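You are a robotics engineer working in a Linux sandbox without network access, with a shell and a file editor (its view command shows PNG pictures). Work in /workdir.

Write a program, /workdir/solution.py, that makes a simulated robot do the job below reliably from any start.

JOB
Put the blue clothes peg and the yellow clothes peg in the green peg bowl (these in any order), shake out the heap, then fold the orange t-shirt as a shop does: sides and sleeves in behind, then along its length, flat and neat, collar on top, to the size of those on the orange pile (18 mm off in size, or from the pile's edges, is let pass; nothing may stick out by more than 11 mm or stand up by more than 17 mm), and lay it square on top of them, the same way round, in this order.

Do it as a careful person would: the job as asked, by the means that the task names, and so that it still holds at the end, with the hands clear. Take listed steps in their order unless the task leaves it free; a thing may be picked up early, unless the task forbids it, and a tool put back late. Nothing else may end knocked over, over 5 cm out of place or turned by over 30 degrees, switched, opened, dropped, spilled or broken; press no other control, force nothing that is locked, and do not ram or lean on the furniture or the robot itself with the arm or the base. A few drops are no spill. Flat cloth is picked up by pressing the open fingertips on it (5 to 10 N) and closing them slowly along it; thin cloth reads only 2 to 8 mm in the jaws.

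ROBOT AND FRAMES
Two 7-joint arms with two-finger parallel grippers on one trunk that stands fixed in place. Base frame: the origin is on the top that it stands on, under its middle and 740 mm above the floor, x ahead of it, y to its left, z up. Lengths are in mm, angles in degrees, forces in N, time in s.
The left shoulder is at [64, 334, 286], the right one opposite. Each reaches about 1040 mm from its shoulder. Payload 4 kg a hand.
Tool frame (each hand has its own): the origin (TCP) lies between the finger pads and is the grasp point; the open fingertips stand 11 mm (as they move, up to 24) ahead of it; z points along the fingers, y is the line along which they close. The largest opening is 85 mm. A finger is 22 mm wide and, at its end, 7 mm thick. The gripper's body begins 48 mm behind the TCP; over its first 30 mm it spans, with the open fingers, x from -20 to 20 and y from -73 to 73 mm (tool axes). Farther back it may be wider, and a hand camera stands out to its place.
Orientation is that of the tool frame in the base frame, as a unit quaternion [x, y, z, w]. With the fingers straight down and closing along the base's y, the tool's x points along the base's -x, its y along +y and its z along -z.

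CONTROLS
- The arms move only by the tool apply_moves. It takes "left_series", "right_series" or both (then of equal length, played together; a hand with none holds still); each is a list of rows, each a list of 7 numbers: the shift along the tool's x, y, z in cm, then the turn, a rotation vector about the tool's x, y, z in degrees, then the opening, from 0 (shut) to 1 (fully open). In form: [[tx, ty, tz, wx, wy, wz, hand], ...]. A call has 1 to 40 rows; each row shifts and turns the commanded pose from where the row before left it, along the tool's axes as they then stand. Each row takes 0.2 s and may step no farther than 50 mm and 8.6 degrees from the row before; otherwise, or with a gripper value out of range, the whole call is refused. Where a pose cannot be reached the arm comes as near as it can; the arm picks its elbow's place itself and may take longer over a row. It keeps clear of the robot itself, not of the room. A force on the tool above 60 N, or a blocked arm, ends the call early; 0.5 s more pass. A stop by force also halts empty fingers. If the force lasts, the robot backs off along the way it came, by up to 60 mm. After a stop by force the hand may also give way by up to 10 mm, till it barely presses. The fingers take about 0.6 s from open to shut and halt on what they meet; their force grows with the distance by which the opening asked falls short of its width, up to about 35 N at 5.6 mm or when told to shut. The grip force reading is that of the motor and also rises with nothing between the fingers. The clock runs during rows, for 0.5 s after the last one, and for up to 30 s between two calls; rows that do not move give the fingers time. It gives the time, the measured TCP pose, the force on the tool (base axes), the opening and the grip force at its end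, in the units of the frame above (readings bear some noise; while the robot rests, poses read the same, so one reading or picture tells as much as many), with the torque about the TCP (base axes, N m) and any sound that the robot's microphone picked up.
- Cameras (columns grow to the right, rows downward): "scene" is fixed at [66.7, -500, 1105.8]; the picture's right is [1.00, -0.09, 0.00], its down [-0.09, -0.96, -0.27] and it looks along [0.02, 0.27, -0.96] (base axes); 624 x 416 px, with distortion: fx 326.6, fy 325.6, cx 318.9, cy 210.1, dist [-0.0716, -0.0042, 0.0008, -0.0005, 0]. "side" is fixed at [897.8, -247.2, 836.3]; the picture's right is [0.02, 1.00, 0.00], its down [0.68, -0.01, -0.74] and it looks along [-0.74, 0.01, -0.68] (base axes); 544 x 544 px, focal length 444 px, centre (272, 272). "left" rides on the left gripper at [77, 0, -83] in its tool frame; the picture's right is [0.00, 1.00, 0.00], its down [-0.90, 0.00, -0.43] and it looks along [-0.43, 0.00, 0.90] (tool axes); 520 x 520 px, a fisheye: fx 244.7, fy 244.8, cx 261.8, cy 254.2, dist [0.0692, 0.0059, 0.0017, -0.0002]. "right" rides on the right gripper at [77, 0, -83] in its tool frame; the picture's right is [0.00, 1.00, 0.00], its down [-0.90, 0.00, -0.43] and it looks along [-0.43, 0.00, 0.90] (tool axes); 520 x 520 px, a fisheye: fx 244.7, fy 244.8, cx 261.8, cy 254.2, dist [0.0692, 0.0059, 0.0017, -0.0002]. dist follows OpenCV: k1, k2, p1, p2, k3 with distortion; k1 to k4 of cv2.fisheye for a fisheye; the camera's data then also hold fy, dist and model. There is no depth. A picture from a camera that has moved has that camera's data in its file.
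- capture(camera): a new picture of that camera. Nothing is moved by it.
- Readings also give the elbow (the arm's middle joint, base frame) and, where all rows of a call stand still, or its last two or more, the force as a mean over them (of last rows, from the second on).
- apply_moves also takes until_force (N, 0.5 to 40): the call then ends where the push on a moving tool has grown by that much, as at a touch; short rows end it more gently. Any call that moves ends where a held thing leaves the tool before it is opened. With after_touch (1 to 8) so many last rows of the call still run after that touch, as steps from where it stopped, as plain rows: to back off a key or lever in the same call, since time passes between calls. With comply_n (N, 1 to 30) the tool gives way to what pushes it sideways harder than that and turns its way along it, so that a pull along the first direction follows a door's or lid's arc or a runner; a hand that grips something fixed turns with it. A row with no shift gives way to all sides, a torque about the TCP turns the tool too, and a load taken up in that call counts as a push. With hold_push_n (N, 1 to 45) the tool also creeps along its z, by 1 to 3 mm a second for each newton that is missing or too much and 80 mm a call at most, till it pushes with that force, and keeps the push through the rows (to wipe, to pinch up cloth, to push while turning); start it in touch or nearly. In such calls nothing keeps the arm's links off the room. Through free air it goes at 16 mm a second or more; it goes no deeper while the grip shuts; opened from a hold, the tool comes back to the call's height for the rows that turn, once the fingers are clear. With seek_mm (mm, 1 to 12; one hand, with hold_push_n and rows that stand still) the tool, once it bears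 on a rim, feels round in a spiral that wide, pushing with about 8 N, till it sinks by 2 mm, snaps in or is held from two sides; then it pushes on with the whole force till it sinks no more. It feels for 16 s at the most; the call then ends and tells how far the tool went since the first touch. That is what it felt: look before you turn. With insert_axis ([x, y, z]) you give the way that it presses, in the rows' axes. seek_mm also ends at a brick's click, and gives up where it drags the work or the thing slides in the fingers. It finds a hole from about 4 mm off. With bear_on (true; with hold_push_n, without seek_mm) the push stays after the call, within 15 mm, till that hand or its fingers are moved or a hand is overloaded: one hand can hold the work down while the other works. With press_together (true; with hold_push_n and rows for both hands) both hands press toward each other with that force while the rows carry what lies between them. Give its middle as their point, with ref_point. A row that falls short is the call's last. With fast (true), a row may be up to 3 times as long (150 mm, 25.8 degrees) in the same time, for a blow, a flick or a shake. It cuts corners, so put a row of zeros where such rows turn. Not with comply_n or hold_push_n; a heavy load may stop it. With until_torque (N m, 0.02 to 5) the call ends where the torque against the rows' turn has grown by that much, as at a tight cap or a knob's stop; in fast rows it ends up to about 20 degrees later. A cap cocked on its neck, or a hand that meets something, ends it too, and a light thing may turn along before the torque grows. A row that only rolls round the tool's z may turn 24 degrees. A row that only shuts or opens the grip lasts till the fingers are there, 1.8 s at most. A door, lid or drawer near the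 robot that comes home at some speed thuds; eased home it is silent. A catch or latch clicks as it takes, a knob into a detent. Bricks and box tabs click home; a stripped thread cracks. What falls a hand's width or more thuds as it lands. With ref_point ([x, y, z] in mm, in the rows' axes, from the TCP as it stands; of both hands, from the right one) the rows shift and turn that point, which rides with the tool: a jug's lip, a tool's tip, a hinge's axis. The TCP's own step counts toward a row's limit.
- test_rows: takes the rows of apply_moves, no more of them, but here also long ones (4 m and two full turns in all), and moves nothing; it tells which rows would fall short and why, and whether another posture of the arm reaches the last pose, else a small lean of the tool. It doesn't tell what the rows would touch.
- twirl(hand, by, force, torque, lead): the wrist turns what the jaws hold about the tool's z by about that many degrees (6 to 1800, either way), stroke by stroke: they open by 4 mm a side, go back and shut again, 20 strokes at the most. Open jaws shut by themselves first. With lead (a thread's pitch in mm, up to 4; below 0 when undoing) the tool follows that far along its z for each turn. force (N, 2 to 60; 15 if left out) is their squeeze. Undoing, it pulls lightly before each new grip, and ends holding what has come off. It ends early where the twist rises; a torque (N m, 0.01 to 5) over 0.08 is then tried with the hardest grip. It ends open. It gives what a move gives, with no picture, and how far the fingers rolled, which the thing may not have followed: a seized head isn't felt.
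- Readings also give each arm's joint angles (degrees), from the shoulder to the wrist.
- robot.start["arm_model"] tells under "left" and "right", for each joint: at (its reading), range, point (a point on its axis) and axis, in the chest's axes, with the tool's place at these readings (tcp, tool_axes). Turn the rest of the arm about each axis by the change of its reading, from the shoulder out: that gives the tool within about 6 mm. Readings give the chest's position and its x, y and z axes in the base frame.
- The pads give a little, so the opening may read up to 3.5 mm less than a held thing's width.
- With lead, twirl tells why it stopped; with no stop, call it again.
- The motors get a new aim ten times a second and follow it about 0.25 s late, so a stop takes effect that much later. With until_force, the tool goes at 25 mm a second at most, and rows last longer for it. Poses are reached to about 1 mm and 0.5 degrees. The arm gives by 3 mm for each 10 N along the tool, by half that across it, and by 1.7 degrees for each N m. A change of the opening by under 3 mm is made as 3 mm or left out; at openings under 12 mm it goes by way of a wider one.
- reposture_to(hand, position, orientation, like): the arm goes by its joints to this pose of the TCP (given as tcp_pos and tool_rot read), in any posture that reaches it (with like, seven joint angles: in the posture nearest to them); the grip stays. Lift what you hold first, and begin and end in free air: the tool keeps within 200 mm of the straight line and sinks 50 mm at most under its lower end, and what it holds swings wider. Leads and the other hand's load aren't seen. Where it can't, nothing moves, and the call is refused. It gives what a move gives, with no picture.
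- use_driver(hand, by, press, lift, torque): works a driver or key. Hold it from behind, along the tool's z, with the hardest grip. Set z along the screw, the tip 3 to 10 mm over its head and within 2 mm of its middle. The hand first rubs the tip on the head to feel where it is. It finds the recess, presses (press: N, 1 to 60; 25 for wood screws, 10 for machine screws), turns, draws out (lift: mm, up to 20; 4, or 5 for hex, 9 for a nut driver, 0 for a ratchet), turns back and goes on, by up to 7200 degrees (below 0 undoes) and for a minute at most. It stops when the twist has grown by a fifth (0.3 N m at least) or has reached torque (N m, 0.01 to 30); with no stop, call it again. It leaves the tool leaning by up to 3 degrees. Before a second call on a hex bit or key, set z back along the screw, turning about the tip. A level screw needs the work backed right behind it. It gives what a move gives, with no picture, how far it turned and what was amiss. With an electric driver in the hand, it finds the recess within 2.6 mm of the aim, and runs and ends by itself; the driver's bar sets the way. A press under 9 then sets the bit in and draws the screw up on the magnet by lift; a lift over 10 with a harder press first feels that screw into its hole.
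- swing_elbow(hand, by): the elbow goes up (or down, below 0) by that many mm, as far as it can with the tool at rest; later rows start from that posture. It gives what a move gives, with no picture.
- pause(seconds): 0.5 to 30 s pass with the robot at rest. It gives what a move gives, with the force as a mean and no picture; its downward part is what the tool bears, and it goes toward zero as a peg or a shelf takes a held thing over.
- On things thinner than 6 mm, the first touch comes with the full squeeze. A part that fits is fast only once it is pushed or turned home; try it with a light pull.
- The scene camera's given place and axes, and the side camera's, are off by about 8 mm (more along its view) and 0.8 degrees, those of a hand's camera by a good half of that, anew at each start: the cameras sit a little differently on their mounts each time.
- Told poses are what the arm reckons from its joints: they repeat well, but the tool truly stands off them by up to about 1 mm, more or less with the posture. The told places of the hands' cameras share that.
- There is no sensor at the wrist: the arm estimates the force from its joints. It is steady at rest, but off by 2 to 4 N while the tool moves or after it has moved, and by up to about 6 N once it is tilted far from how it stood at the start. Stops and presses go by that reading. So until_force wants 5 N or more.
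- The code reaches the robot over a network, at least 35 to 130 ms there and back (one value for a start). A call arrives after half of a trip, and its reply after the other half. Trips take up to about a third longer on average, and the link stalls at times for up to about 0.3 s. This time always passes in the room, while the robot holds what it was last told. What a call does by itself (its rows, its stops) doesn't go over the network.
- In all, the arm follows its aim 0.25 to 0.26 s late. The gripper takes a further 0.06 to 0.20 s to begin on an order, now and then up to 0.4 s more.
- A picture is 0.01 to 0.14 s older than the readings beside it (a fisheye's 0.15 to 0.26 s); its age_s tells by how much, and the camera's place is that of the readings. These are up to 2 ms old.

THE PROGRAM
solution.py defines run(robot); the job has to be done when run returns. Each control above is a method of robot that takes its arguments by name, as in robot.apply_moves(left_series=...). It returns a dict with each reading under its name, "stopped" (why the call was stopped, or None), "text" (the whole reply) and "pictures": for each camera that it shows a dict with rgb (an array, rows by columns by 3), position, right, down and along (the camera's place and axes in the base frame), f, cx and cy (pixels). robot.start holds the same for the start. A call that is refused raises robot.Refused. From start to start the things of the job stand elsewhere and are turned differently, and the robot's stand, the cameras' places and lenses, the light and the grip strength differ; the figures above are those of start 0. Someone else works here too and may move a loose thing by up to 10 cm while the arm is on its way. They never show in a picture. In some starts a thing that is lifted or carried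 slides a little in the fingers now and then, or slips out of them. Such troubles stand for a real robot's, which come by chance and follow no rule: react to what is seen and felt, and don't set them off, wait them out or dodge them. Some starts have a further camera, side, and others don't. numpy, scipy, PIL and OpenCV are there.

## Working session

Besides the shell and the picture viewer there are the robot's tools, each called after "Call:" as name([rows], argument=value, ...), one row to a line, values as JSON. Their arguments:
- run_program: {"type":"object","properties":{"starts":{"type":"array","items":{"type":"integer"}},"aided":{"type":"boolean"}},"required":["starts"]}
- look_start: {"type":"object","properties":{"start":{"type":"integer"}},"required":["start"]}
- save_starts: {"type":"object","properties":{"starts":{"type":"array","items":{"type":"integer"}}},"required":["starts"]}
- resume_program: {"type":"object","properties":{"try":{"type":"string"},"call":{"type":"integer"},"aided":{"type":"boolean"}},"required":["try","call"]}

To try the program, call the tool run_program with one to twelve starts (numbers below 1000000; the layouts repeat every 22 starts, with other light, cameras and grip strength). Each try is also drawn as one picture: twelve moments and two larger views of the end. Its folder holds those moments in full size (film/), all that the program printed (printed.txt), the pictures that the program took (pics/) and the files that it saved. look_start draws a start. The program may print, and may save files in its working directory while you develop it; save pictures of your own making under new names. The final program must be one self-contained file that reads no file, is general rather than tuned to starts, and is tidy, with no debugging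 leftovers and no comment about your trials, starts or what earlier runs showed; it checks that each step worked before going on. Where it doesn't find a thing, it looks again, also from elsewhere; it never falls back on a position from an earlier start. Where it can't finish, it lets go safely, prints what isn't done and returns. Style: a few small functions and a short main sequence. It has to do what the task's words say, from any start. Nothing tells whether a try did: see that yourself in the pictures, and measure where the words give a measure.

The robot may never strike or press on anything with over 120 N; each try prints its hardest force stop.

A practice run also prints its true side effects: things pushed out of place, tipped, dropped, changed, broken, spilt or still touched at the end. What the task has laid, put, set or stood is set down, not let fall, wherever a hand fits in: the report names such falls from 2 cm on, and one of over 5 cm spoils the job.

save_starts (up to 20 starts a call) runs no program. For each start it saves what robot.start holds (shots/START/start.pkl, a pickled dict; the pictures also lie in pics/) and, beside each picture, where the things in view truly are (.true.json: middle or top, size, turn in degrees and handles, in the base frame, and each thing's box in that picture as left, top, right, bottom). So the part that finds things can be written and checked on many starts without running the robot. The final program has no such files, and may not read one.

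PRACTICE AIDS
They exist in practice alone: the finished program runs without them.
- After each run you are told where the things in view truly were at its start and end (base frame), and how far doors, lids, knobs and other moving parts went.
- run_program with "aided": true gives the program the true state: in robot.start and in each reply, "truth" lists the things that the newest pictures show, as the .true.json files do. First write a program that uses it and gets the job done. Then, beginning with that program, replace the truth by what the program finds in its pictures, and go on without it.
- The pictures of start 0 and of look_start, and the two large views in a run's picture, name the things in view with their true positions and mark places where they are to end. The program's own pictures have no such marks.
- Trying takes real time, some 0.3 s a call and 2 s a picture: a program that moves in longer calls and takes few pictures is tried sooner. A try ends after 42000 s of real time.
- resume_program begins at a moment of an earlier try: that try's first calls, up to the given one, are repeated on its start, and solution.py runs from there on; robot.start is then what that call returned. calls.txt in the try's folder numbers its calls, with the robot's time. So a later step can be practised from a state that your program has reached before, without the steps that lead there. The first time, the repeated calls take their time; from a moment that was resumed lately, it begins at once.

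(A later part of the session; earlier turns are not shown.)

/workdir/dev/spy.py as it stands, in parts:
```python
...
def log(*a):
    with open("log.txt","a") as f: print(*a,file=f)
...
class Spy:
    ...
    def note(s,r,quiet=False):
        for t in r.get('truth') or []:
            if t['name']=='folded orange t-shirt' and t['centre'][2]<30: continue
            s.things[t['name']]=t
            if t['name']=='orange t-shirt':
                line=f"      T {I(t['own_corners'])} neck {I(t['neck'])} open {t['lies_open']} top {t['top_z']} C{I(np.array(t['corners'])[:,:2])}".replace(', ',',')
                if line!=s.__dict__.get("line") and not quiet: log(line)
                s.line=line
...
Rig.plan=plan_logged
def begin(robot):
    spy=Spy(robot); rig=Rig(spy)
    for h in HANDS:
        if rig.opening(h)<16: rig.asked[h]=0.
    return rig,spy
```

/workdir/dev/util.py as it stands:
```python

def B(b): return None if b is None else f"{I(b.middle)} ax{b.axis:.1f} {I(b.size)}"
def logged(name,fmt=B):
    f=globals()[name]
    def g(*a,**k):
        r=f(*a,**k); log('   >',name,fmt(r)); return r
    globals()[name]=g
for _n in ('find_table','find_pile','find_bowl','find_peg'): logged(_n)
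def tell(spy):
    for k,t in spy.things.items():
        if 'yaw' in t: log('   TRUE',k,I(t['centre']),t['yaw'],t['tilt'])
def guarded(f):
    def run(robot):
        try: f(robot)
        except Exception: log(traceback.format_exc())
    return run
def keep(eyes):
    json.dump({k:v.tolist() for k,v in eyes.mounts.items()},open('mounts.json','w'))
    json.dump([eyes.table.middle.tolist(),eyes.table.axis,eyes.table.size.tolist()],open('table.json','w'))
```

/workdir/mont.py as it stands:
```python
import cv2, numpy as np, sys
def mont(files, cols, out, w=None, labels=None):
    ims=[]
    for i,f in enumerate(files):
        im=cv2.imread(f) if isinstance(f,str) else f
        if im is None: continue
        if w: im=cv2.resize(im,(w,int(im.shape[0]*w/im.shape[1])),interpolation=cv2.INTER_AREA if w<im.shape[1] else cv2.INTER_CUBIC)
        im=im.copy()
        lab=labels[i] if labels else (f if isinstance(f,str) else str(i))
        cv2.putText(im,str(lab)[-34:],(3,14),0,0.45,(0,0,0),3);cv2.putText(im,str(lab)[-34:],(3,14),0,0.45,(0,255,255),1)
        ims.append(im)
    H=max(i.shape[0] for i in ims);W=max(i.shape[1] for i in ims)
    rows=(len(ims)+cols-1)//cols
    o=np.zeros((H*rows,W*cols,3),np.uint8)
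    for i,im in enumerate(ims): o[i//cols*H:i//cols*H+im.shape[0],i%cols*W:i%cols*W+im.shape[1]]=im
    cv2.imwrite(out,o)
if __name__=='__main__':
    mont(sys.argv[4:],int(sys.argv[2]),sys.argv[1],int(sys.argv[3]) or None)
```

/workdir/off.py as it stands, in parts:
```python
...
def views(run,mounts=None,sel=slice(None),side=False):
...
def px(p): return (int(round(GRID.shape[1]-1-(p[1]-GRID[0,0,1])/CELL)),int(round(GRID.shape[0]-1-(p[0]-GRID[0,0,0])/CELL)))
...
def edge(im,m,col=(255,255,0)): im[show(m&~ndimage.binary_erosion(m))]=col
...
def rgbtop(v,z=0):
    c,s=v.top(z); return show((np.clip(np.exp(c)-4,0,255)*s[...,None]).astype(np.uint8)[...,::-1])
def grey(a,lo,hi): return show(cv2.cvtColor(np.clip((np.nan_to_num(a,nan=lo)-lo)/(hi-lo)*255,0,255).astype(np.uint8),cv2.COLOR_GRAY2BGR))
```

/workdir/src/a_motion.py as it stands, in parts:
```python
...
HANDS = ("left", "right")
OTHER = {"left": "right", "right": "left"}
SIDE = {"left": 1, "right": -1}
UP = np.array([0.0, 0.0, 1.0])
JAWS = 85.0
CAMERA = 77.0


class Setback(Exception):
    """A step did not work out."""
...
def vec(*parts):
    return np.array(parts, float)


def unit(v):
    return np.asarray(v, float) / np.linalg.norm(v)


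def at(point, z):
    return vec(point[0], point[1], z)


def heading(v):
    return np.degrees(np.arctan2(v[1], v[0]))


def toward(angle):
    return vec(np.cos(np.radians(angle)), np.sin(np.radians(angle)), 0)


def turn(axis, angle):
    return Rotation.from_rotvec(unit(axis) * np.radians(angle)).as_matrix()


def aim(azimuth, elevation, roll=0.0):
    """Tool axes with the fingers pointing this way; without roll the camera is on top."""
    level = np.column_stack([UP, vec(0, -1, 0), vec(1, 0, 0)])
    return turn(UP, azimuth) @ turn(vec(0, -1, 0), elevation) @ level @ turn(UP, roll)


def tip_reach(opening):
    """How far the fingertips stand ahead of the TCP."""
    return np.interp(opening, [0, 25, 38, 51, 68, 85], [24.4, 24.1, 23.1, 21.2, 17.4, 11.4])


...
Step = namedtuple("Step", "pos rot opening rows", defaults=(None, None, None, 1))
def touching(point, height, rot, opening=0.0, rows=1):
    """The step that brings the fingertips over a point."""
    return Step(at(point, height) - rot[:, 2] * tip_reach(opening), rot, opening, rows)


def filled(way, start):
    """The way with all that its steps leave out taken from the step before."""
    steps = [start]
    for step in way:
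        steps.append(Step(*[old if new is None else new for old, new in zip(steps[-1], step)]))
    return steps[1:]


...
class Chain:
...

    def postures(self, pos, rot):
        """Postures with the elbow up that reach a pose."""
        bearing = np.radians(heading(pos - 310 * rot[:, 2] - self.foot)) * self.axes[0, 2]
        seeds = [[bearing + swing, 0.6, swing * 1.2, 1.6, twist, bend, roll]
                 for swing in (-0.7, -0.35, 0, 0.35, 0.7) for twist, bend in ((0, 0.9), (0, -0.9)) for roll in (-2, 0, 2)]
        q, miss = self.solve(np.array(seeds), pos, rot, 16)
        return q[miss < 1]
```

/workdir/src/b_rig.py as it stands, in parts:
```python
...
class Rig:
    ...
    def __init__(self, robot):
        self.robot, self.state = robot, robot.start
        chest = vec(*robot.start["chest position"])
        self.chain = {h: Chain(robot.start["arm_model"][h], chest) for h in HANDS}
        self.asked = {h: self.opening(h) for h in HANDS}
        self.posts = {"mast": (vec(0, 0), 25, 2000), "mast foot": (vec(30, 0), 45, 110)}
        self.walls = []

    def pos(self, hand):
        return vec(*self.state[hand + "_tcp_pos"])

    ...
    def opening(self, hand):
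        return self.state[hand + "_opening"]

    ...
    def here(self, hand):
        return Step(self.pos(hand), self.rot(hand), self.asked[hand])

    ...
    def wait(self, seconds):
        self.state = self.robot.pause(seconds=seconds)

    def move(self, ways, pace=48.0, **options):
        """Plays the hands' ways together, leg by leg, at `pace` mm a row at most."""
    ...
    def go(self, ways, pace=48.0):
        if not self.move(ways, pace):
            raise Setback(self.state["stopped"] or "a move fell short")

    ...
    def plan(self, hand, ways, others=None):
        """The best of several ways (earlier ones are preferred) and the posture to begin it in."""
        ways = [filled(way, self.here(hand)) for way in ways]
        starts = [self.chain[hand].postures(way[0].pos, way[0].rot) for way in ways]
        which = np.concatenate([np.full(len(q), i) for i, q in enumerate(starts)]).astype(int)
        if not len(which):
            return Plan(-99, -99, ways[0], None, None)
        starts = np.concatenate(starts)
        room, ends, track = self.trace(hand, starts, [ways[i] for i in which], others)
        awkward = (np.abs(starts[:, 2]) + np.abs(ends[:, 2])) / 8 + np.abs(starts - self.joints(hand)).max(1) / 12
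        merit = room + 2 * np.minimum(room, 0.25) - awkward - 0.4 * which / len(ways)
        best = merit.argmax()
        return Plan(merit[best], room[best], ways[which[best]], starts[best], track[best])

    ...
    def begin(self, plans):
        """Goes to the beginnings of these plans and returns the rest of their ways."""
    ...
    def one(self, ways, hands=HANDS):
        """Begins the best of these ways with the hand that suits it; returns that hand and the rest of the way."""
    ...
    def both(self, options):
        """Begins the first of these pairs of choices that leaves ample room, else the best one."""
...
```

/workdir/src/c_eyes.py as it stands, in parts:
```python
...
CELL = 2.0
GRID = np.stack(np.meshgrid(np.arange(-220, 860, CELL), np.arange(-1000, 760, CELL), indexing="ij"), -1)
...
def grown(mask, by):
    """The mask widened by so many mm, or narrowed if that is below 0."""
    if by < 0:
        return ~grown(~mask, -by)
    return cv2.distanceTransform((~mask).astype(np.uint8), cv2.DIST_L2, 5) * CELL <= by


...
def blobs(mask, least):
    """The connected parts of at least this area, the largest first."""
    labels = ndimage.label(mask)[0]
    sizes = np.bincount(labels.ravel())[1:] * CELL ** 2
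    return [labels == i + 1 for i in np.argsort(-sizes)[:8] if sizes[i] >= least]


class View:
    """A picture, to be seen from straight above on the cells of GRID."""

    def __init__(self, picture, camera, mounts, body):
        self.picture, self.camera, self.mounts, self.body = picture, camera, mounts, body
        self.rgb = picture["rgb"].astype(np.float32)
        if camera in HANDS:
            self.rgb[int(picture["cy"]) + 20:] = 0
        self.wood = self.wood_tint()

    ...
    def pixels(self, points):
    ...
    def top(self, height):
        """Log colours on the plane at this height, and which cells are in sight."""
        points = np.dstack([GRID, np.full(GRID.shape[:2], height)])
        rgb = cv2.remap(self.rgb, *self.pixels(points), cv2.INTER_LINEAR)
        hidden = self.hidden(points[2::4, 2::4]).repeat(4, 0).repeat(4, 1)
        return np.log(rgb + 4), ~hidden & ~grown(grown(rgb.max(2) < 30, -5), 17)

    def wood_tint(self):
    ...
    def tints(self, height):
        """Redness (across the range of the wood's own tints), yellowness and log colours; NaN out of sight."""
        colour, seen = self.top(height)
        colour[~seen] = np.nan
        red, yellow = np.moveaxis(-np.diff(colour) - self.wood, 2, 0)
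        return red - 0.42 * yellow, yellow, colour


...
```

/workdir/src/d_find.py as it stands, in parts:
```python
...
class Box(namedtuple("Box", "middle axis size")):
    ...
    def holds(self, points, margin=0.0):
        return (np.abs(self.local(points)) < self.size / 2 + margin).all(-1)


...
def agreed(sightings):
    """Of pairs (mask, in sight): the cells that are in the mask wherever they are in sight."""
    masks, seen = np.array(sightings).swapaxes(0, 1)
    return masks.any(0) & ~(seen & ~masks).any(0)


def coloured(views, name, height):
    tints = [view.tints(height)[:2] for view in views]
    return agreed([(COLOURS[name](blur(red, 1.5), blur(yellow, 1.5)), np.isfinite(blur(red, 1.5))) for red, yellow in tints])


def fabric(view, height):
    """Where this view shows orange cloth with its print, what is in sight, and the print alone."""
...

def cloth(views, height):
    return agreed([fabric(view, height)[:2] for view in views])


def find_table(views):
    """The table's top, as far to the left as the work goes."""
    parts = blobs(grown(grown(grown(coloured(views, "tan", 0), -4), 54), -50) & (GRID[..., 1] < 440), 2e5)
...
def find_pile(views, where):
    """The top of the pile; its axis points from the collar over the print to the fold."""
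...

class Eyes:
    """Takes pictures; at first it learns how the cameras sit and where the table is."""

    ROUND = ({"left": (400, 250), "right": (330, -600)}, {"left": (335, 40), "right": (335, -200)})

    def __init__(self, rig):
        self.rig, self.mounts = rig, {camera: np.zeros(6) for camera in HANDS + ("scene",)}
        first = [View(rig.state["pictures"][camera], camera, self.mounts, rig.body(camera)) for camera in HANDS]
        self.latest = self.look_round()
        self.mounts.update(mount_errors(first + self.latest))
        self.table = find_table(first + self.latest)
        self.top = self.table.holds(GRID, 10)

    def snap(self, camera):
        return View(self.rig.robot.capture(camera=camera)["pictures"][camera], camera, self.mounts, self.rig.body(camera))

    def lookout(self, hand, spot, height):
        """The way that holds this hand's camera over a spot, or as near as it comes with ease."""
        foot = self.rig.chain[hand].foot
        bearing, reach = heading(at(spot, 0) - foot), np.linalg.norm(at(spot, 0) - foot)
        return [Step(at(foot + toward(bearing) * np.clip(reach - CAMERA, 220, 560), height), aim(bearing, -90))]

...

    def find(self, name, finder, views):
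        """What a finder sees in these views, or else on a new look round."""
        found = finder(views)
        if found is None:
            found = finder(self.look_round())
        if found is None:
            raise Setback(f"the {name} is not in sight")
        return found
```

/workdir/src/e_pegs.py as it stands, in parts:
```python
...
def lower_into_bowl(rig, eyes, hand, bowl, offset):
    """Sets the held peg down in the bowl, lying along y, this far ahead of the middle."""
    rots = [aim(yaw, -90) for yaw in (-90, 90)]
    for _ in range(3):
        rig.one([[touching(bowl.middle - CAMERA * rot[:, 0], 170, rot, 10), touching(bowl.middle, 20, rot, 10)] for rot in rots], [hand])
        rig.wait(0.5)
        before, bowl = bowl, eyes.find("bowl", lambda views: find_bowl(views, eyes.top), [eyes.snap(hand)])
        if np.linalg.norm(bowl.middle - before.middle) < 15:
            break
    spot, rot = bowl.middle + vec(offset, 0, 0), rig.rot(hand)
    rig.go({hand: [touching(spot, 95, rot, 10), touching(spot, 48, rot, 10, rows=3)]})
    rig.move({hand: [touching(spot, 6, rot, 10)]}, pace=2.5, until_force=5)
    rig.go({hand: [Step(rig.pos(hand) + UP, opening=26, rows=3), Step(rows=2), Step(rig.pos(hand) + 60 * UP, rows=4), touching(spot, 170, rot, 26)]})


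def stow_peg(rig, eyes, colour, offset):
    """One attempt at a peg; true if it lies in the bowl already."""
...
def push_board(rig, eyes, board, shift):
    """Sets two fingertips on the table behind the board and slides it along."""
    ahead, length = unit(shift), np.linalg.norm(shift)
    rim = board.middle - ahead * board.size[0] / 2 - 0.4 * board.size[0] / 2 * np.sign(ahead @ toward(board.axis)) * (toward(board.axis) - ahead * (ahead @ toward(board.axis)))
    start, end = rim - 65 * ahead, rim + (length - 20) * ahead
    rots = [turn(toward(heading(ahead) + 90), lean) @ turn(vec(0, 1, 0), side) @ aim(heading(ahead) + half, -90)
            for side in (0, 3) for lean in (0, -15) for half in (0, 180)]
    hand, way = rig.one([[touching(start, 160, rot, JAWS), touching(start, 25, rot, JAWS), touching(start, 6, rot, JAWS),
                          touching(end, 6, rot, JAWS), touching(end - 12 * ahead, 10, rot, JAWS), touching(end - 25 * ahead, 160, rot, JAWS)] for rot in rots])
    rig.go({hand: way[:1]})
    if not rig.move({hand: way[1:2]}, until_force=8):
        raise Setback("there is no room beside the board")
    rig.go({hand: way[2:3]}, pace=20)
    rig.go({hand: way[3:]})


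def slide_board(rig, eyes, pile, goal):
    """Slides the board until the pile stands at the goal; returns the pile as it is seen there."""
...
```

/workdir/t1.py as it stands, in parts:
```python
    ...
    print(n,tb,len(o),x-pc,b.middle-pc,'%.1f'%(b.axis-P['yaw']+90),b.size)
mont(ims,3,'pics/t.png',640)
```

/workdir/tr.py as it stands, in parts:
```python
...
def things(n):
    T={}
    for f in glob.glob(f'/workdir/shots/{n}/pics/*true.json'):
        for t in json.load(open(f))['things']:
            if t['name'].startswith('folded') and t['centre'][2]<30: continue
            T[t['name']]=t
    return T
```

```bash
cd /workdir; for n in 1 4 5 14; do echo == $n; grep -c SETB runs/037_start$n/log.txt; grep -v "^      T\|File\|\^\|~~" runs/037_start$n/log.txt | tail -9 | cut -c1-140; done; grep -v "^      T\|plan\|captu\|pause" runs/037_start7/log.txt | cut -c1-150 | sed -n '5,28p;52,200p'
```

```text
== 1
0
111 [180|149] captu scene 
   > find_pile None
Traceback (most recent call last):
<run_path>.Setback: the pile is not in sight

== 4
1
120 [210|175] captu scene 
   > find_pile None
Traceback (most recent call last):
<run_path>.Setback: the pile is not in sight

== 5
0
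   TRUE yellow clothes peg [228, -46, 28] 93.0 8
   TRUE folded orange t-shirt [297, -242, 43] 89.0 0
   TRUE shirt board [294, -175, 6] 88.0 0
   TRUE chuck board [210, -225, -313] 90.0 0
Traceback (most recent call last):
AttributeError: 'NoneType' object has no attribute 'middle'

== 14
0
102 [179|147] captu scene 
   > find_pile None
Traceback (most recent call last):
<run_path>.Setback: the pile is not in sight

8 [21|15] apply   L[282,97,400] o85.2 F[2,0,1] q[28,2,-19,88,1,91,0]
9 [25|17] repos   R[265,-233,400] o85.2 F[1,-2,-1] q[23,-12,-2,100,0,92,0]
10 [25|18] apply   R[266,-233,399] o85.2 F[0,-1,0] q[23,-12,-1,100,-1,92,1]
   > find_table [140, -156, 0] ax0.0 [722, 1190]
   > find_pile [286, -83, 48] ax0.5 [229, 205]
   > find_bowl [222, 113, 45] ax0.0 [113, 113]
   > find_peg [317, 106, 20] ax78.1 [60, 15]
15 [33|27] apply   L[370,411,398] o85.2 F[0,1,0] q[-2,1,13,89,0,90,0]
16 [35|29] apply   R[305,57,173] o36.4 F[0,-1,-1] q[44,30,-20,95,11,57,11]
   > find_peg [318, 108, 20] ax78.0 [68, 18]
19 [38|31] apply   R[319,108,55] o36.4 F[-1,0,1] q[50,45,-16,92,16,45,5]
20 [40|33] apply  stopped in row 11 (right hand): the force on the tool changed by as much as was asked; the R[319,107,35] o36.4 F[-2,-1,2] q[50,47,-1
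21 [43|35] apply   R[318,108,38] o16.0 F[-1,-1,0] q[50,46,-16,93,17,42,6]
22 [45|37] apply   R[318,109,178] o16.0 F[-1,0,-2] q[48,35,-19,84,12,63,9]
23 [46|38] apply   R[222,35,194] o16.0 F[1,0,0] q[47,22,-25,104,11,56,13]
   > find_bowl [224, 111, 45] ax0.0 [115, 115]
26 [49|41] apply   R[212,112,72] o16.0 F[0,0,2] q[58,40,-20,100,18,43,3]
27 [52|44] apply  stopped in row 13 (right hand): the force on the tool changed by as much as was asked; the R[212,112,48] o16.0 F[0,0,2] q[58,42,-19,
28 [55|46] apply   R[211,111,194] o26.4 F[0,1,0] q[55,30,-24,92,13,62,7]
29 [56|47] apply   R[186,38,260] o26.4 F[1,2,1] q[53,16,-23,99,6,67,-6]
   > find_bowl [224, 112, 45] ax0.0 [114, 114]
   > find_peg None
32 [63|52] repos   R[275,-546,400] o26.4 F[0,1,0] q[-27,-2,17,91,0,90,0]
33 [64|52] apply   R[276,-545,400] o26.4 F[0,0,0] q[-27,-2,17,91,0,91,-1]
   TRUE green peg bowl [220, 112, 32] -87.0 0
   TRUE yellow clothes peg [231, 113, 27] 95.0 13
   TRUE folded orange t-shirt [286, -82, 43] 92.0 0
   TRUE shirt board [280, -15, 6] 91.0 0
62 [107|90] apply   R[243,-210,400] o25.6 F[-1,1,0] q[60,-15,19,101,4,93,-8]
63 [110|92] apply   L[207,112,399] o85.2 F[1,1,1] q[26,-7,-25,95,-3,91,6]
   > find_pile None
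67 [117|97] repos   R[276,-545,400] o25.6 F[0,0,0] q[-32,-2,13,91,0,91,0]
68 [118|98] apply   R[276,-545,400] o25.6 F[-1,0,0] q[-32,-2,13,91,1,90,-1]
69 [121|99] apply   L[324,267,399] o85.2 F[0,2,0] q[8,-6,-4,95,0,91,0]
73 [124|102] apply   L[283,97,401] o85.2 F[0,1,0] q[25,2,-22,88,0,90,0]
74 [127|104] apply   R[265,-233,401] o25.6 F[0,-2,1] q[-3,-13,-20,99,-4,93,9]
   > find_pile [286, -83, 49] ax0.2 [229, 205]
   > find_bowl [220, 113, 45] ax0.0 [113, 113]
79 [132|110] apply   R[370,-414,400] o25.6 F[-2,2,0] q[-18,1,-2,88,0,91,0]
80 [134|112] apply   L[269,-251,171] o85.2 F[1,1,0] q[58,52,-30,56,24,77,12]
81 [135|113] apply   L[272,-251,37] o85.2 F[0,0,2] q[58,60,-27,65,27,61,9]
82 [137|114] apply   L[271,-250,17] o85.2 F[0,2,0] q[58,62,-26,65,27,59,9]
83 [141|117] apply   L[294,25,18] o85.2 F[2,-5,2] q[36,41,-24,118,35,27,9]
84 [142|119] apply   L[293,4,171] o85.2 F[2,0,1] q[27,27,-37,106,20,54,21]
85 [145|121] apply   L[270,268,401] o85.2 F[2,0,0] q[-4,-13,-14,100,-3,93,6]
86 [149|123] repos   R[230,-47,400] o25.6 F[1,0,-1] q[56,2,-4,87,0,90,0]
87 [150|123] apply   R[230,-47,400] o25.6 F[1,0,-1] q[55,2,-4,87,0,90,1]
   > find_pile None
91 [157|129] repos   R[275,-546,400] o25.6 F[0,1,1] q[-33,-1,12,91,0,91,0]
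92 [158|130] apply   R[276,-545,401] o25.6 F[-1,-1,0] q[-33,-2,12,91,0,90,0]
93 [159|130] apply   L[325,268,400] o85.2 F[0,2,-1] q[-4,-6,-15,94,-1,91,2]
97 [162|134] apply   L[283,96,401] o85.2 F[2,1,-1] q[14,2,-33,88,1,90,-1]
98 [164|135] apply   R[266,-232,400] o25.6 F[-1,-1,0] q[-4,-12,-21,99,-4,92,8]
   > find_pile [317, 156, 48] ax-4.9 [229, 206]
   > find_bowl [270, 358, 45] ax0.0 [114, 114]
103 [170|142] apply   L[368,412,401] o85.2 F[1,1,-2] q[-15,1,0,89,0,91,0]
104 [174|144] repos   R[314,-12,171] o25.6 F[0,0,2] q[47,23,-6,106,3,52,34]
105 [175|144] apply   R[315,-13,171] o85.2 F[0,0,1] q[46,23,-6,106,3,52,35]
106 [176|145] apply   R[314,-12,36] o85.2 F[1,0,0] q[47,38,-5,114,6,29,32]
107 [177|146] apply   R[315,-12,18] o85.2 F[0,0,2] q[48,40,-5,114,6,26,32]
108 [180|149] apply   R[318,180,17] o85.2 F[0,-5,3] q[62,54,-2,78,3,49,24]
109 [182|150] apply   R[317,158,172] o85.2 F[0,1,-1] q[60,39,-4,76,3,65,24]
110 [184|151] apply   L[260,424,400] o85.2 F[1,0,2] q[-20,-13,4,101,1,92,-1]
111 [186|153] apply   R[256,102,400] o85.2 F[-1,0,1] q[66,23,1,61,0,96,1]
   > find_pile [311, 313, 48] ax-1.0 [230, 205]
   TRUE blue clothes peg [238, 509, 28] 91.0 8
   TRUE green peg bowl [250, 509, 32] -88.0 0
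   TRUE yellow clothes peg [260, 510, 27] 94.0 14
   TRUE folded orange t-shirt [311, 313, 43] 90.0 0
   TRUE shirt board [306, 381, 6] 89.0 0
115 [189|157] apply   L[253,435,399] o85.2 F[1,1,2] q[-21,-13,6,101,1,92,-2]
116 [190|158] apply   R[249,111,401] o85.2 F[-1,0,0] q[67,23,1,60,0,97,0]
   > find_pile [311, 312, 48] ax-1.2 [230, 205]
   > find_bowl [250, 510, 45] ax0.0 [114, 114]
120 [195|164] apply   L[324,633,172] o85.2 F[0,1,1] q[-40,32,20,94,-15,72,-21]
121 [196|165] apply   L[326,632,36] o85.2 F[1,2,-1] q[-43,45,17,100,-21,54,-15]
122 [198|166] apply   L[326,634,17] o85.2 F[0,2,0] q[-43,47,16,101,-22,50,-14]
123 [202|170] apply   L[308,354,17] o85.2 F[-1,6,-1] q[-20,36,2,137,-40,22,-26]
124 [204|172] apply   L[310,375,171] o85.2 F[2,2,0] q[-10,11,17,126,-18,55,-46]
125 [206|173] apply   R[212,-117,402] o85.2 F[1,-1,-2] q[58,-7,3,96,0,91,0]
126 [210|175] apply   L[243,207,400] o85.2 F[1,1,-1] q[20,-13,-10,100,-2,92,4]
   > find_pile [281, 84, 48] ax-4.1 [231, 206]
   > find_bowl [232, 285, 45] ax0.0 [113, 113]
130 [217|182] repos   L[287,403,171] o85.2 F[1,1,1] q[-81,22,-81,130,28,53,71]
131 [218|183] apply   L[287,402,171] o85.2 F[1,0,1] q[-81,22,-80,129,28,54,71]
132 [219|183] apply   L[287,402,37] o85.2 F[3,2,1] q[-48,37,-43,140,61,28,40]
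133 [220|184] apply   L[287,403,17] o85.2 F[2,2,0] q[-44,39,-36,142,71,24,32]
134 [223|187] apply   L[291,192,16] o85.2 F[0,8,1] q[-1,43,-42,136,66,29,-8]
135 [225|188] apply   L[292,215,171] o85.2 F[0,2,-1] q[-36,26,-79,127,29,54,27]
136 [226|189] apply   R[244,-210,399] o85.2 F[0,0,0] q[52,-14,14,101,3,92,-5]
137 [231|192] repos   L[207,111,400] o85.2 F[2,0,-1] q[52,-7,-3,96,0,91,1]
138 [231|192] apply   L[208,111,400] o85.2 F[1,0,0] q[52,-7,-3,96,0,91,1]
   > find_pile None
142 [238|198] repos   R[275,-545,400] o85.2 F[1,2,0] q[-30,-2,15,91,0,91,0]
143 [239|199] apply   R[275,-545,400] o85.2 F[1,2,0] q[-30,-2,15,91,0,91,0]
144 [241|200] apply   L[326,267,400] o85.2 F[-1,1,0] q[33,-7,17,95,2,91,-2]
148 [244|203] apply   L[282,97,401] o85.2 F[1,2,0] q[46,1,0,88,0,91,1]
149 [247|205] apply   R[266,-234,399] o85.2 F[0,0,0] q[-1,-12,-19,99,-4,92,8]
   > find_pile [306, -77, 48] ax0.2 [229, 205]
   TRUE blue clothes peg [228, 118, 28] 92.0 8
   TRUE green peg bowl [240, 119, 32] -87.0 0
   TRUE yellow clothes peg [250, 120, 27] 95.0 14
   TRUE folded orange t-shirt [305, -76, 43] 92.0 0
   TRUE shirt board [299, -9, 6] 90.0 0
```

```bash
cd /workdir; grep -B12 SETB runs/037_start4/log.txt | grep -v "^      T\|plan"| cut -c1-200; grep -h "find_peg" runs/037_start*/log.txt | tr '\n' ' ' | sed 's/   > find_peg//g'; cat > t2.py <<'E'
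from off import *
ims=[]
for n in (0,4,7,14):
    V=[v for v in views(f'037_start{n}',sel=slice(9,26)) if v.camera!='scene' and v.picture['position'][2]<400]
    for v in V[:6]:
        c=v.picture['position'][:2]; u,w=px(c); s=(slice(w-55,w+55),slice(u-55,u+55))
        a=rgbtop(v,20); r,y,_=v.tints(20); b=grey(y,-.7,.7)
        for k,col in (('blue',(255,0,0)),('yellow',(0,200,255)),('green',(0,255,0))): edge(b,coloured([v],k,20),col)
        ims.append(np.vstack([a[s],b[s]]))
mont(ims,8,'pics/t.png',230)
E
./py t2.py
```

```text
32 [65|54] apply   R[474,91,175] o35.8 F[-1,0,1] q[41,44,-9,65,6,70,89]
33 [66|54] pause  
34 [66|55] captu right 
   > find_peg [437, 124, 20] ax135.9 [69, 20]
35 [68|56] apply   R[437,124,55] o35.8 F[0,0,0] q[46,52,-8,73,8,55,80]
36 [71|58] apply  stopped in row 12 (right hand): the force on the tool changed by as much as was asked; the R[438,124,34] o35.8 F[0,0,2] q[46,54,-8,73,8,53,80]
37 [74|60] apply   R[438,124,37] o9.9 F[-2,0,2] q[46,54,-8,73,8,54,80]
38 [76|61] apply   R[438,124,177] o9.9 F[-2,1,1] q[45,45,-10,64,7,72,81]
SETBACK the yellow peg is not in the jaws
 [331, 44, 20] ax81.4 [60, 14]  [332, 45, 20] ax81.4 [69, 18]  [203, 38, 20] ax90.0 [68, 18]  [394, 51, 20] ax106.1 [70, 26]  [394, 49, 20] ax104.8 [71, 19]  [220, 41, 20] ax95.8 [73, 22]  [301, 109, 20] ax87.2 [65, 17]  [302, 108, 20] ax87.0 [68, 18]  None  [168, 92, 20] ax93.9 [57, 15]  [361, 118, 20] ax111.5 [72, 26]  [362, 117, 20] ax110.4 [71, 20]  [189, 93, 20] ax94.4 [73, 19]  [250, 80, 20] ax-143.9 [57, 13]  [246, 79, 20] ax-144.6 [65, 16]  [133, 64, 20] ax93.3 [68, 17]  [324, 72, 20] ax105.9 [70, 26]  [324, 69, 20] ax105.5 [68, 18]  [157, 71, 20] ax91.5 [50, 30]  [373, 97, 20] ax77.6 [63, 16]  [374, 98, 20] ax77.2 [69, 18]  [243, 99, 20] ax89.3 [70, 18]  [437, 123,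 20] ax138.3 [73, 25]  [437, 124, 20] ax135.9 [69, 20]  [429, 40, 20] ax140.8 [65, 20]  [431, 39, 20] ax137.5 [69, 20]  [261, 108, 20] ax89.6 [52, 14]  [331, -59, 20] ax93.8 [66, 17]  [331, -58, 20] ax91.7 [69, 16]  [207, -47, 20] ax87.2 [69, 17]  [400, -52, 20] ax100.7 [71, 26]  [399, -53, 20] ax98.1 [72, 20]  [228, -46, 20] ax92.4 [71, 19]  [317, 106, 20] ax78.1 [60, 15]  [318, 108, 20] ax78.0 [68, 18]  None  [209, 109, 20] ax93.8 [50, 13]  [391, 123, 20] ax125.2 [72, 24]  [391, 122, 20] ax124.2 [71, 20]  [227, 121, 20] ax98.8 [49, 18] 
```

View /workdir/pics/t.png

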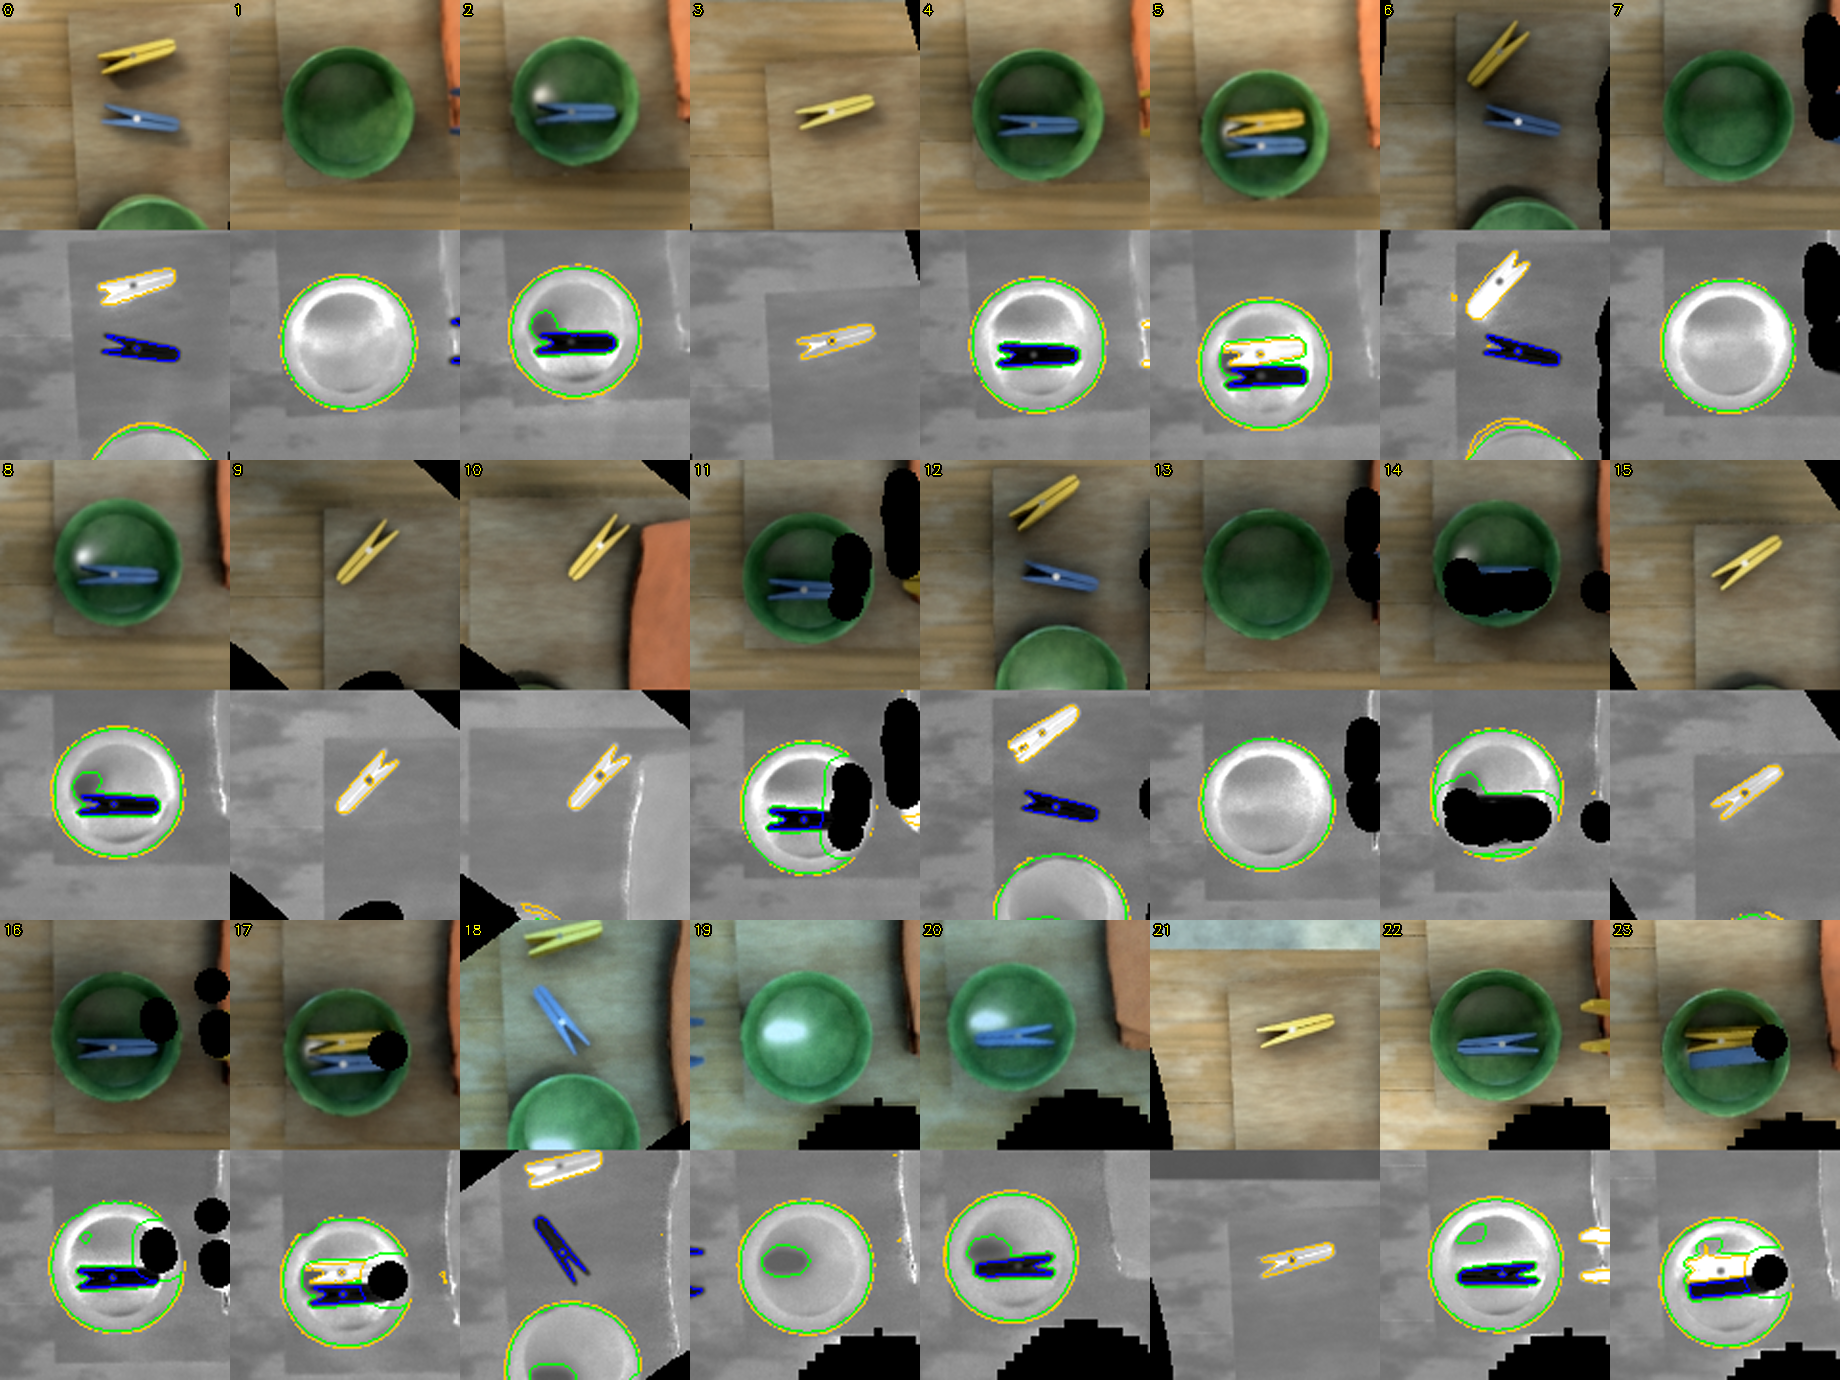

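```bash
cd /workdir; python3 - <<'E'
s=open('src/c_eyes.py').read()
s=s.replace('''        self.rgb = picture["rgb"].astype(np.float32)
        if camera in HANDS:
            self.rgb[int(picture["cy"]) + 20:] = 0
''','''        self.rgb = picture["rgb"][:int(picture["cy"]) + 22 if camera in HANDS else None].astype(np.float32)
''')
s=s.replace('''        rgb = cv2.remap(self.rgb, *self.pixels(points), cv2.INTER_LINEAR)
        hidden = self.hidden(points[2::4, 2::4]).repeat(4, 0).repeat(4, 1)
        return np.log(rgb + 4), ~hidden & ~grown(grown(rgb.max(2) < 30, -5), 17)
''','''        column, row = self.pixels(points)
        inside = (column > 0) & (column < self.rgb.shape[1] - 1) & (row > 0) & (row < len(self.rgb) - 1)
        hidden = self.hidden(points[2::4, 2::4]).repeat(4, 0).repeat(4, 1)
        return np.log(cv2.remap(self.rgb, column, row, cv2.INTER_LINEAR) + 4), inside & ~hidden
''')
s=s.replace("cv2.DIST_L2, 5) * CELL <= by","cv2.DIST_L2, 5) <= by / CELL")
s=s.replace('"""A picture, to be seen','"""A picture (a hand\'s without its fingers), to be seen')
open('src/c_eyes.py','w').write(s)

s=open('src/a_motion.py').read()
s=s.replace('''    def postures(self''','''    def eased(self, step):
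        """The step with the tool leant about its tip so that the wrist is within easy reach; low down the jaws stay level."""
        tip = step.pos + step.rot[:, 2] * tip_reach(step.opening)
        back, shoulder = -step.rot[:, 2] * (WRIST + tip_reach(step.opening)), self.points[1] - tip
        low = tip[2] < 80
        angles = np.arange(-30, 31) if low else np.arange(-75, 76)
        turns = Rotation.from_rotvec(np.radians(angles)[:, None] * (step.rot[:, 1] if low else unit(np.cross(back, shoulder))))
        span = np.linalg.norm(turns.apply(back) - shoulder, axis=1)
        lean = turns[np.argmin((angles / 2) ** 2 + (span - span.clip(275, 695)) ** 2)].as_matrix()
        return step._replace(pos=tip + lean @ (step.pos - tip), rot=lean @ step.rot)

    def postures(self''').replace("pos - 310 * rot","pos - WRIST * rot").replace("CAMERA = 77.0\n","CAMERA = 77.0\nWRIST = 310.0\n")
open('src/a_motion.py','w').write(s)
s=open('src/b_rig.py').read()
s=s.replace("ways = [filled(way, self.here(hand)) for way in ways]","ways = [[self.chain[hand].eased(step) for step in filled(way, self.here(hand))] for way in ways]")
open('src/b_rig.py','w').write(s)

s=open('src/d_find.py').read()
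s=s.replace('''def cloth(views, height):
    return agreed([fabric(view, height)[:2] for view in views])
''','''def cloth(views, height):
    """Where cloth lies; the scene camera counts only where no hand sees."""
    sightings = [fabric(view, height)[:2] for view in views]
    close = np.any([seen for view, (_, seen) in zip(views, sightings) if view.camera in HANDS], 0)
    return agreed([(mask, seen if view.camera in HANDS else seen & ~close) for view, (mask, seen) in zip(views, sightings)])
''')
a=s.index('    def lookout('); b=s.index('    def find(self')
s=s[:a]+'''    def lookout(self, hand, spot, apart, height):
        """The way that aims this hand's camera at a spot, from as near above it as the arm comes with ease."""
        foot = self.rig.chain[hand].foot
        way = at(spot, 0) + vec(0, SIDE[hand] * apart / 2, 0) - foot
        reach = np.clip(np.linalg.norm(way), 320, 620)
        slant = np.degrees(np.arctan2((at(spot, 0) - foot) @ unit(way) - reach, height + 80))
        return [Step(at(foot + unit(way) * (reach - CAMERA), height), aim(heading(way), slant - 92))]

    def look(self, spots, apart=0, height=400):
        choices = {hand: [self.lookout(hand, spot, apart, height)] for hand, spot in spots.items()}
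        if len(spots) > 1:
            self.rig.both([choices])
        else:
            self.rig.one(*choices.values(), hands=spots)
        self.rig.wait(0.5)
        return [self.snap(hand) for hand in spots]

    def look_round(self):
        return self.look({"left": (380, 200), "right": (200, -650)}) + [self.snap("scene")] + self.look_at((335, -120))

    def look_at(self, spot):
        """Pictures from both hands, side by side over a spot."""
        return self.look(dict.fromkeys(HANDS, spot), apart=280) + [self.snap("scene")]

'''+s[b:]
s=s.replace('''    ROUND = ({"left": (400, 250), "right": (330, -600)}, {"left": (335, 40), "right": (335, -200)})

''','')
s=s.replace('''class Eyes:''','''def find_shirt(views, where):
    """The outline of the loose shirt, and its print as far as that shows."""
    for part in blobs(grown(grown(cloth(views, 4) & where, -3), 3), 12000):
        return ndimage.binary_fill_holes(part), part & np.any([fabric(view, 4)[2] for view in views if view.camera in HANDS], 0)


class Eyes:''')
open('src/d_find.py','w').write(s)
s=open('src/e_pegs.py').read()
s=s.replace("touching(spot, 48, rot, 10, rows=3)","touching(spot, 60, rot, 10, rows=2)")
s=s.replace('''    rots = [turn(toward(heading(ahead) + 90), lean) @ turn(vec(0, 1, 0), side) @ aim(heading(ahead) + half, -90)
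            for side in (0, 3) for lean in (0, -15) for half in (0, 180)]''','''    rots = [turn(vec(0, 1, 0), lean) @ aim(heading(ahead) + half, -90) for lean in (0, 3) for half in (0, 180)]''')
open('src/e_pegs.py','w').write(s)
E
cat > src/f_cloth.py <<'E'


# ---------------------------------------------------------------- handling cloth

Bar = namedtuple("Bar", "middle height facing half lean splay opening rows", defaults=(0, 0, 0, 1))


def bar_end(bar, side, half_turn):
    """The step for the hand at one end of the line between two pinches; the jaws close across that line."""
    across = toward(bar.facing + 90)
    rot = turn(across, bar.lean) @ turn(toward(bar.facing), -side * bar.splay) @ aim(bar.facing + 90 * side + half_turn, -90)
    return touching(at(bar.middle, 0) + side * bar.half * across, bar.height, rot, bar.opening, bar.rows)


def bar_on(first, second, facing):
    """The bar between two points on the table, facing as nearly this way as it can."""
    turned = (heading(second - first) - facing) % 180 - 90
    return Bar((at(first, 0) + at(second, 0)) / 2, 0, facing + turned, np.linalg.norm(second - first) / 2)


def descent(bar, opening=40):
    return [bar._replace(height=bar.height + above, opening=opening, rows=rows) for above, rows in ((170, 1), (60, 1), (10, 1), (0, 2))]


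def begin_bars(rig, routes):
    return rig.both([{hand: [[bar_end(bar, swap * SIDE[hand], half_turn) for bar in bars] for half_turn in (0, 180)] for hand in HANDS}
                     for bars in routes for swap in (1, -1)])


def part(ways, first, last=None):
    return {hand: way[first:last] for hand, way in ways.items()}


def pinch(rig, ways):
    """Presses the open fingertips on the cloth and closes them; returns the rest of the ways."""
    rig.go({hand: way[:2] + [way[2]._replace(pos=way[2].pos + (0.5 + 11 * abs(way[2].rot[2, 0])) * UP)] for hand, way in ways.items()})
    rig.go({hand: [Step(way[2].pos + (2.5 + 11 * abs(way[2].rot[2, 0])) * UP, opening=0), Step(rows=2)] for hand, way in ways.items()})
    return part(ways, 3)


def carry(rig, ways, pace=48.0):
    rig.go(ways, pace)
    if min(rig.opening(hand) for hand in ways) < 0.6:
        raise Setback("the shirt is not in the jaws")


def shake(rig, hands, swing, times):
    places = {hand: rig.pos(hand) for hand in hands}
    rig.move({hand: [Step(place + swing), Step(), Step(place), Step()] * times + [Step(rows=2)] for hand, place in places.items()}, pace=145)


def stretch(rig, most):
    """Draws the hands apart until the cloth between them is taut; returns half their distance."""
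    line = unit(rig.tip("left") - rig.tip("right"))
    slack = max(most - np.linalg.norm(rig.tip("left") - rig.tip("right")), 0) / 2
    rig.move({hand: [Step(rig.pos(hand) + SIDE[hand] * slack * line)] for hand in HANDS}, pace=5, until_force=5)
    return np.linalg.norm(rig.tip("left") - rig.tip("right")) / 2


def widened(ways, by):
    """Two hands' ways, each so much farther from the other."""
    return {hand: [own._replace(pos=own.pos + by * unit(at(own.pos - other.pos, 0))) for own, other in zip(way, ways[OTHER[hand]])]
            for hand, way in ways.items()}


def letting_go(bar, drift):
    return [bar._replace(middle=bar.middle + drift, height=bar.height + 5, opening=36, rows=3),
            bar._replace(middle=bar.middle + 2 * drift, height=bar.height + 50, opening=50, rows=2),
            bar._replace(middle=bar.middle + 2 * drift, height=bar.height + 180, opening=50)]


def trail(rig, point, facing, start, end):
    """Lifts the shirt by one pinch, shakes it and draws it out on the table, its lowest end first."""
    routes = [descent(Bar(point, 0, facing + half_turn, 0), 45)
              + [Bar(point, 200, facing + half_turn, 0), Bar(start, 650, yaw, 0), Bar(start, 590, yaw, 0), Bar(end, 15, yaw, 0)]
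              + letting_go(Bar(end, 15, yaw, 0), 0) for yaw in (-90, -150, -30) for half_turn in (0, 180)]
    hand, way = rig.one([[bar_end(bar, 1, 0) for bar in bars] for bars in routes])
    ways = pinch(rig, {hand: way})
    carry(rig, part(ways, 0, 2), 70)
    shake(rig, [hand], 90 * UP, 2)
    rig.go(part(ways, 2), 60)


def fling(rig, grip, hang, ends, widest):
    """Lifts the shirt by two pinches, draws it taut, shakes it and lays it down behind the hands."""
    ways = pinch(rig, begin_bars(rig, [descent(grip) + [grip._replace(height=120), hang, hang._replace(height=hang.height - 20)] + ends + letting_go(ends[-1], 0)]))
    carry(rig, part(ways, 0, 2), 70)
    ways = widened(part(ways, 1), stretch(rig, widest) - hang.half - 8)
    rig.go(part(ways, 0, 1))
    shake(rig, HANDS, 70 * unit(ends[-1].middle - hang.middle) + 40 * UP, 2)
    carry(rig, part(ways, 1, -3))
    rig.go(part(ways, -3))


def extremity(mask, direction):
    """A place to pinch just inside the point that lies farthest this way."""
    cells = GRID[mask]
    return at(cells[np.linalg.norm(cells - cells[np.argmax(cells @ direction[:2])], axis=1) < 30].mean(0), 0)
E
cat >> dev/util.py <<'E'
NSHOT=[0]
def shot(views,mask=None,pts=(),text='',lines=()):
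    acc=0;w=0
    for v in views:
        c,s=v.top(4); k=s[...,None]*(1 if v.camera in HANDS else 1e-3); acc=acc+(np.exp(c)-4)*k; w=w+k
    im=np.ascontiguousarray(np.clip(acc/(w+1e-9),0,255).astype(np.uint8)[::-1,::-1,::-1])
    px=lambda p:(int(round(GRID.shape[1]-1-(p[1]-GRID[0,0,1])/CELL)),int(round(GRID.shape[0]-1-(p[0]-GRID[0,0,0])/CELL)))
    if mask is not None: im[(mask&~ndimage.binary_erosion(mask))[::-1,::-1]]=(255,255,0)
    for P in lines: cv2.polylines(im,[np.array([px(p) for p in P])],True,(0,255,0),1,cv2.LINE_AA)
    for p in pts: cv2.circle(im,px(p),5,(255,0,0),2)
    t=SPY[0].things.get('orange t-shirt')
    if t:
        for p,l in zip(t['own_corners']+[t['neck']],'hHSsN'): u,v=px(p); cv2.putText(im,l,(u-5,v+5),0,.5,(0,0,0),2)
        text+=f" open {t['lies_open']} top {t['top_z']:.0f}"
    im=im[110:480,150:830].copy(); NSHOT[0]+=1
    cv2.putText(im,f"{SPY[0].n}: {text}",(3,362),0,.6,(0,0,0),4);cv2.putText(im,f"{SPY[0].n}: {text}",(3,362),0,.6,(255,255,255),1)
    cv2.imwrite(f'v{NSHOT[0]:02d}.png',im)
    if mask is not None: np.savez_compressed(f'm{NSHOT[0]:02d}.npz',mask=mask,truth=json.dumps(t),n=SPY[0].n,text=text)
def pegs(rig,eyes):
    for c,o in (('blue',-13),('yellow',13)):
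        for k in range(4):
            try:
                if stow_peg(rig,eyes,c,o): break
            except Setback as e:
                log('SETBACK',e); eyes.latest=eyes.look_round()
E
sed -i 's/^def begin(robot):/SPY=[]\ndef begin(robot):/; s/spy=Spy(robot); rig=Rig(spy)/spy=Spy(robot); rig=Rig(spy); SPY.append(spy)/' dev/spy.py
cat > dev/e15.py <<'E'
@guarded
def run(robot):
    rig,spy=begin(robot)
    eyes=Eyes(rig); keep(eyes)
    pile=find_pile(eyes.latest,eyes.top)
    pile=slide_board(rig,eyes,pile,vec(max(pile.middle[0],325),304,0)); tell(spy)
    free=eyes.top&~pile.holds(GRID,15)
    edge=eyes.table.middle[0]+eyes.table.size[0]/2
    V=eyes.look_round(); m,w=find_shirt(V,free); p=at(GRID[m].mean(0),0); shot(V,m,[p],'heap')
    a,b=vec(340,-470,0),vec(340,120,0)
    trail(rig,p,heading(p-rig.chain['right'].foot)-90,a,b)
    V=eyes.look_at((a+b)/2); m,w=find_shirt(V,free); p=extremity(m,toward(-90)); shot(V,m,[p],'T1')
    trail(rig,p,0,a,b)
    V=eyes.look_at((a+b)/2); m,w=find_shirt(V,free); p=extremity(m,toward(-90)); q=extremity(m,toward(90)); shot(V,m,[p,q],'T2')
    g=bar_on(p,q,0); far=min(edge-50,480)
    fling(rig,g,Bar(vec(far,-330,0),400,0,g.half),[Bar(vec(far,-330,0),330,0,g.half),Bar(vec(170,-330,0),15,0,g.half)],640)
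    V=eyes.look_at((310,-330)); m,w=find_shirt(V,free); t=extremity(m,toward(0)); p=max((extremity(m,toward(s*100)) for s in (1,-1)),key=lambda e:np.linalg.norm(e-t)); shot(V,m,[p,t],'D')
    g=bar_on(p,t,0)
    fling(rig,g,Bar(vec(far,-330,0),470,0,g.half),[Bar(vec(far,-330,0),400,0,g.half),Bar(vec(170,-330,0),100,0,g.half),Bar(vec(170,-330,0),20,0,g.half)],600)
    V=eyes.look_at((310,-330)); m,w=find_shirt(V,free); p,q=[extremity(m,toward(s*38)) for s in (1,-1)]; shot(V,m,[p,q],'S')
    g=bar_on(p,q,0); cx=min(edge-171,345)
    fling(rig,g,Bar(vec(cx,-290,0),500,90,g.half),[Bar(vec(cx,-290,0),440,90,g.half),Bar(vec(cx,150,0),12,90,g.half)],420)
    V=eyes.look_at((cx,-65)); m,w=find_shirt(V,free); shot(V,m,[],'H')
E
cat > sv.sh <<'E'
#!/bin/bash
# sv.sh RUN cols width [glob]
cd /workdir; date; for d in runs/$1*; do echo "$d $(tail -1 $d/calls.txt | cut -c1-40) $(grep -a 'SETB\|Setback:\|Error' $d/log.txt | cut -c1-110 | tr '\n' '|')"; done
python3 mont.py pics/t.png ${2:-5} ${3:-390} $(ls runs/$1*/${4:-v*}.png)
E
chmod +x sv.sh; ./mx.sh e15
```

```text
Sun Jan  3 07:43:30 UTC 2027
```

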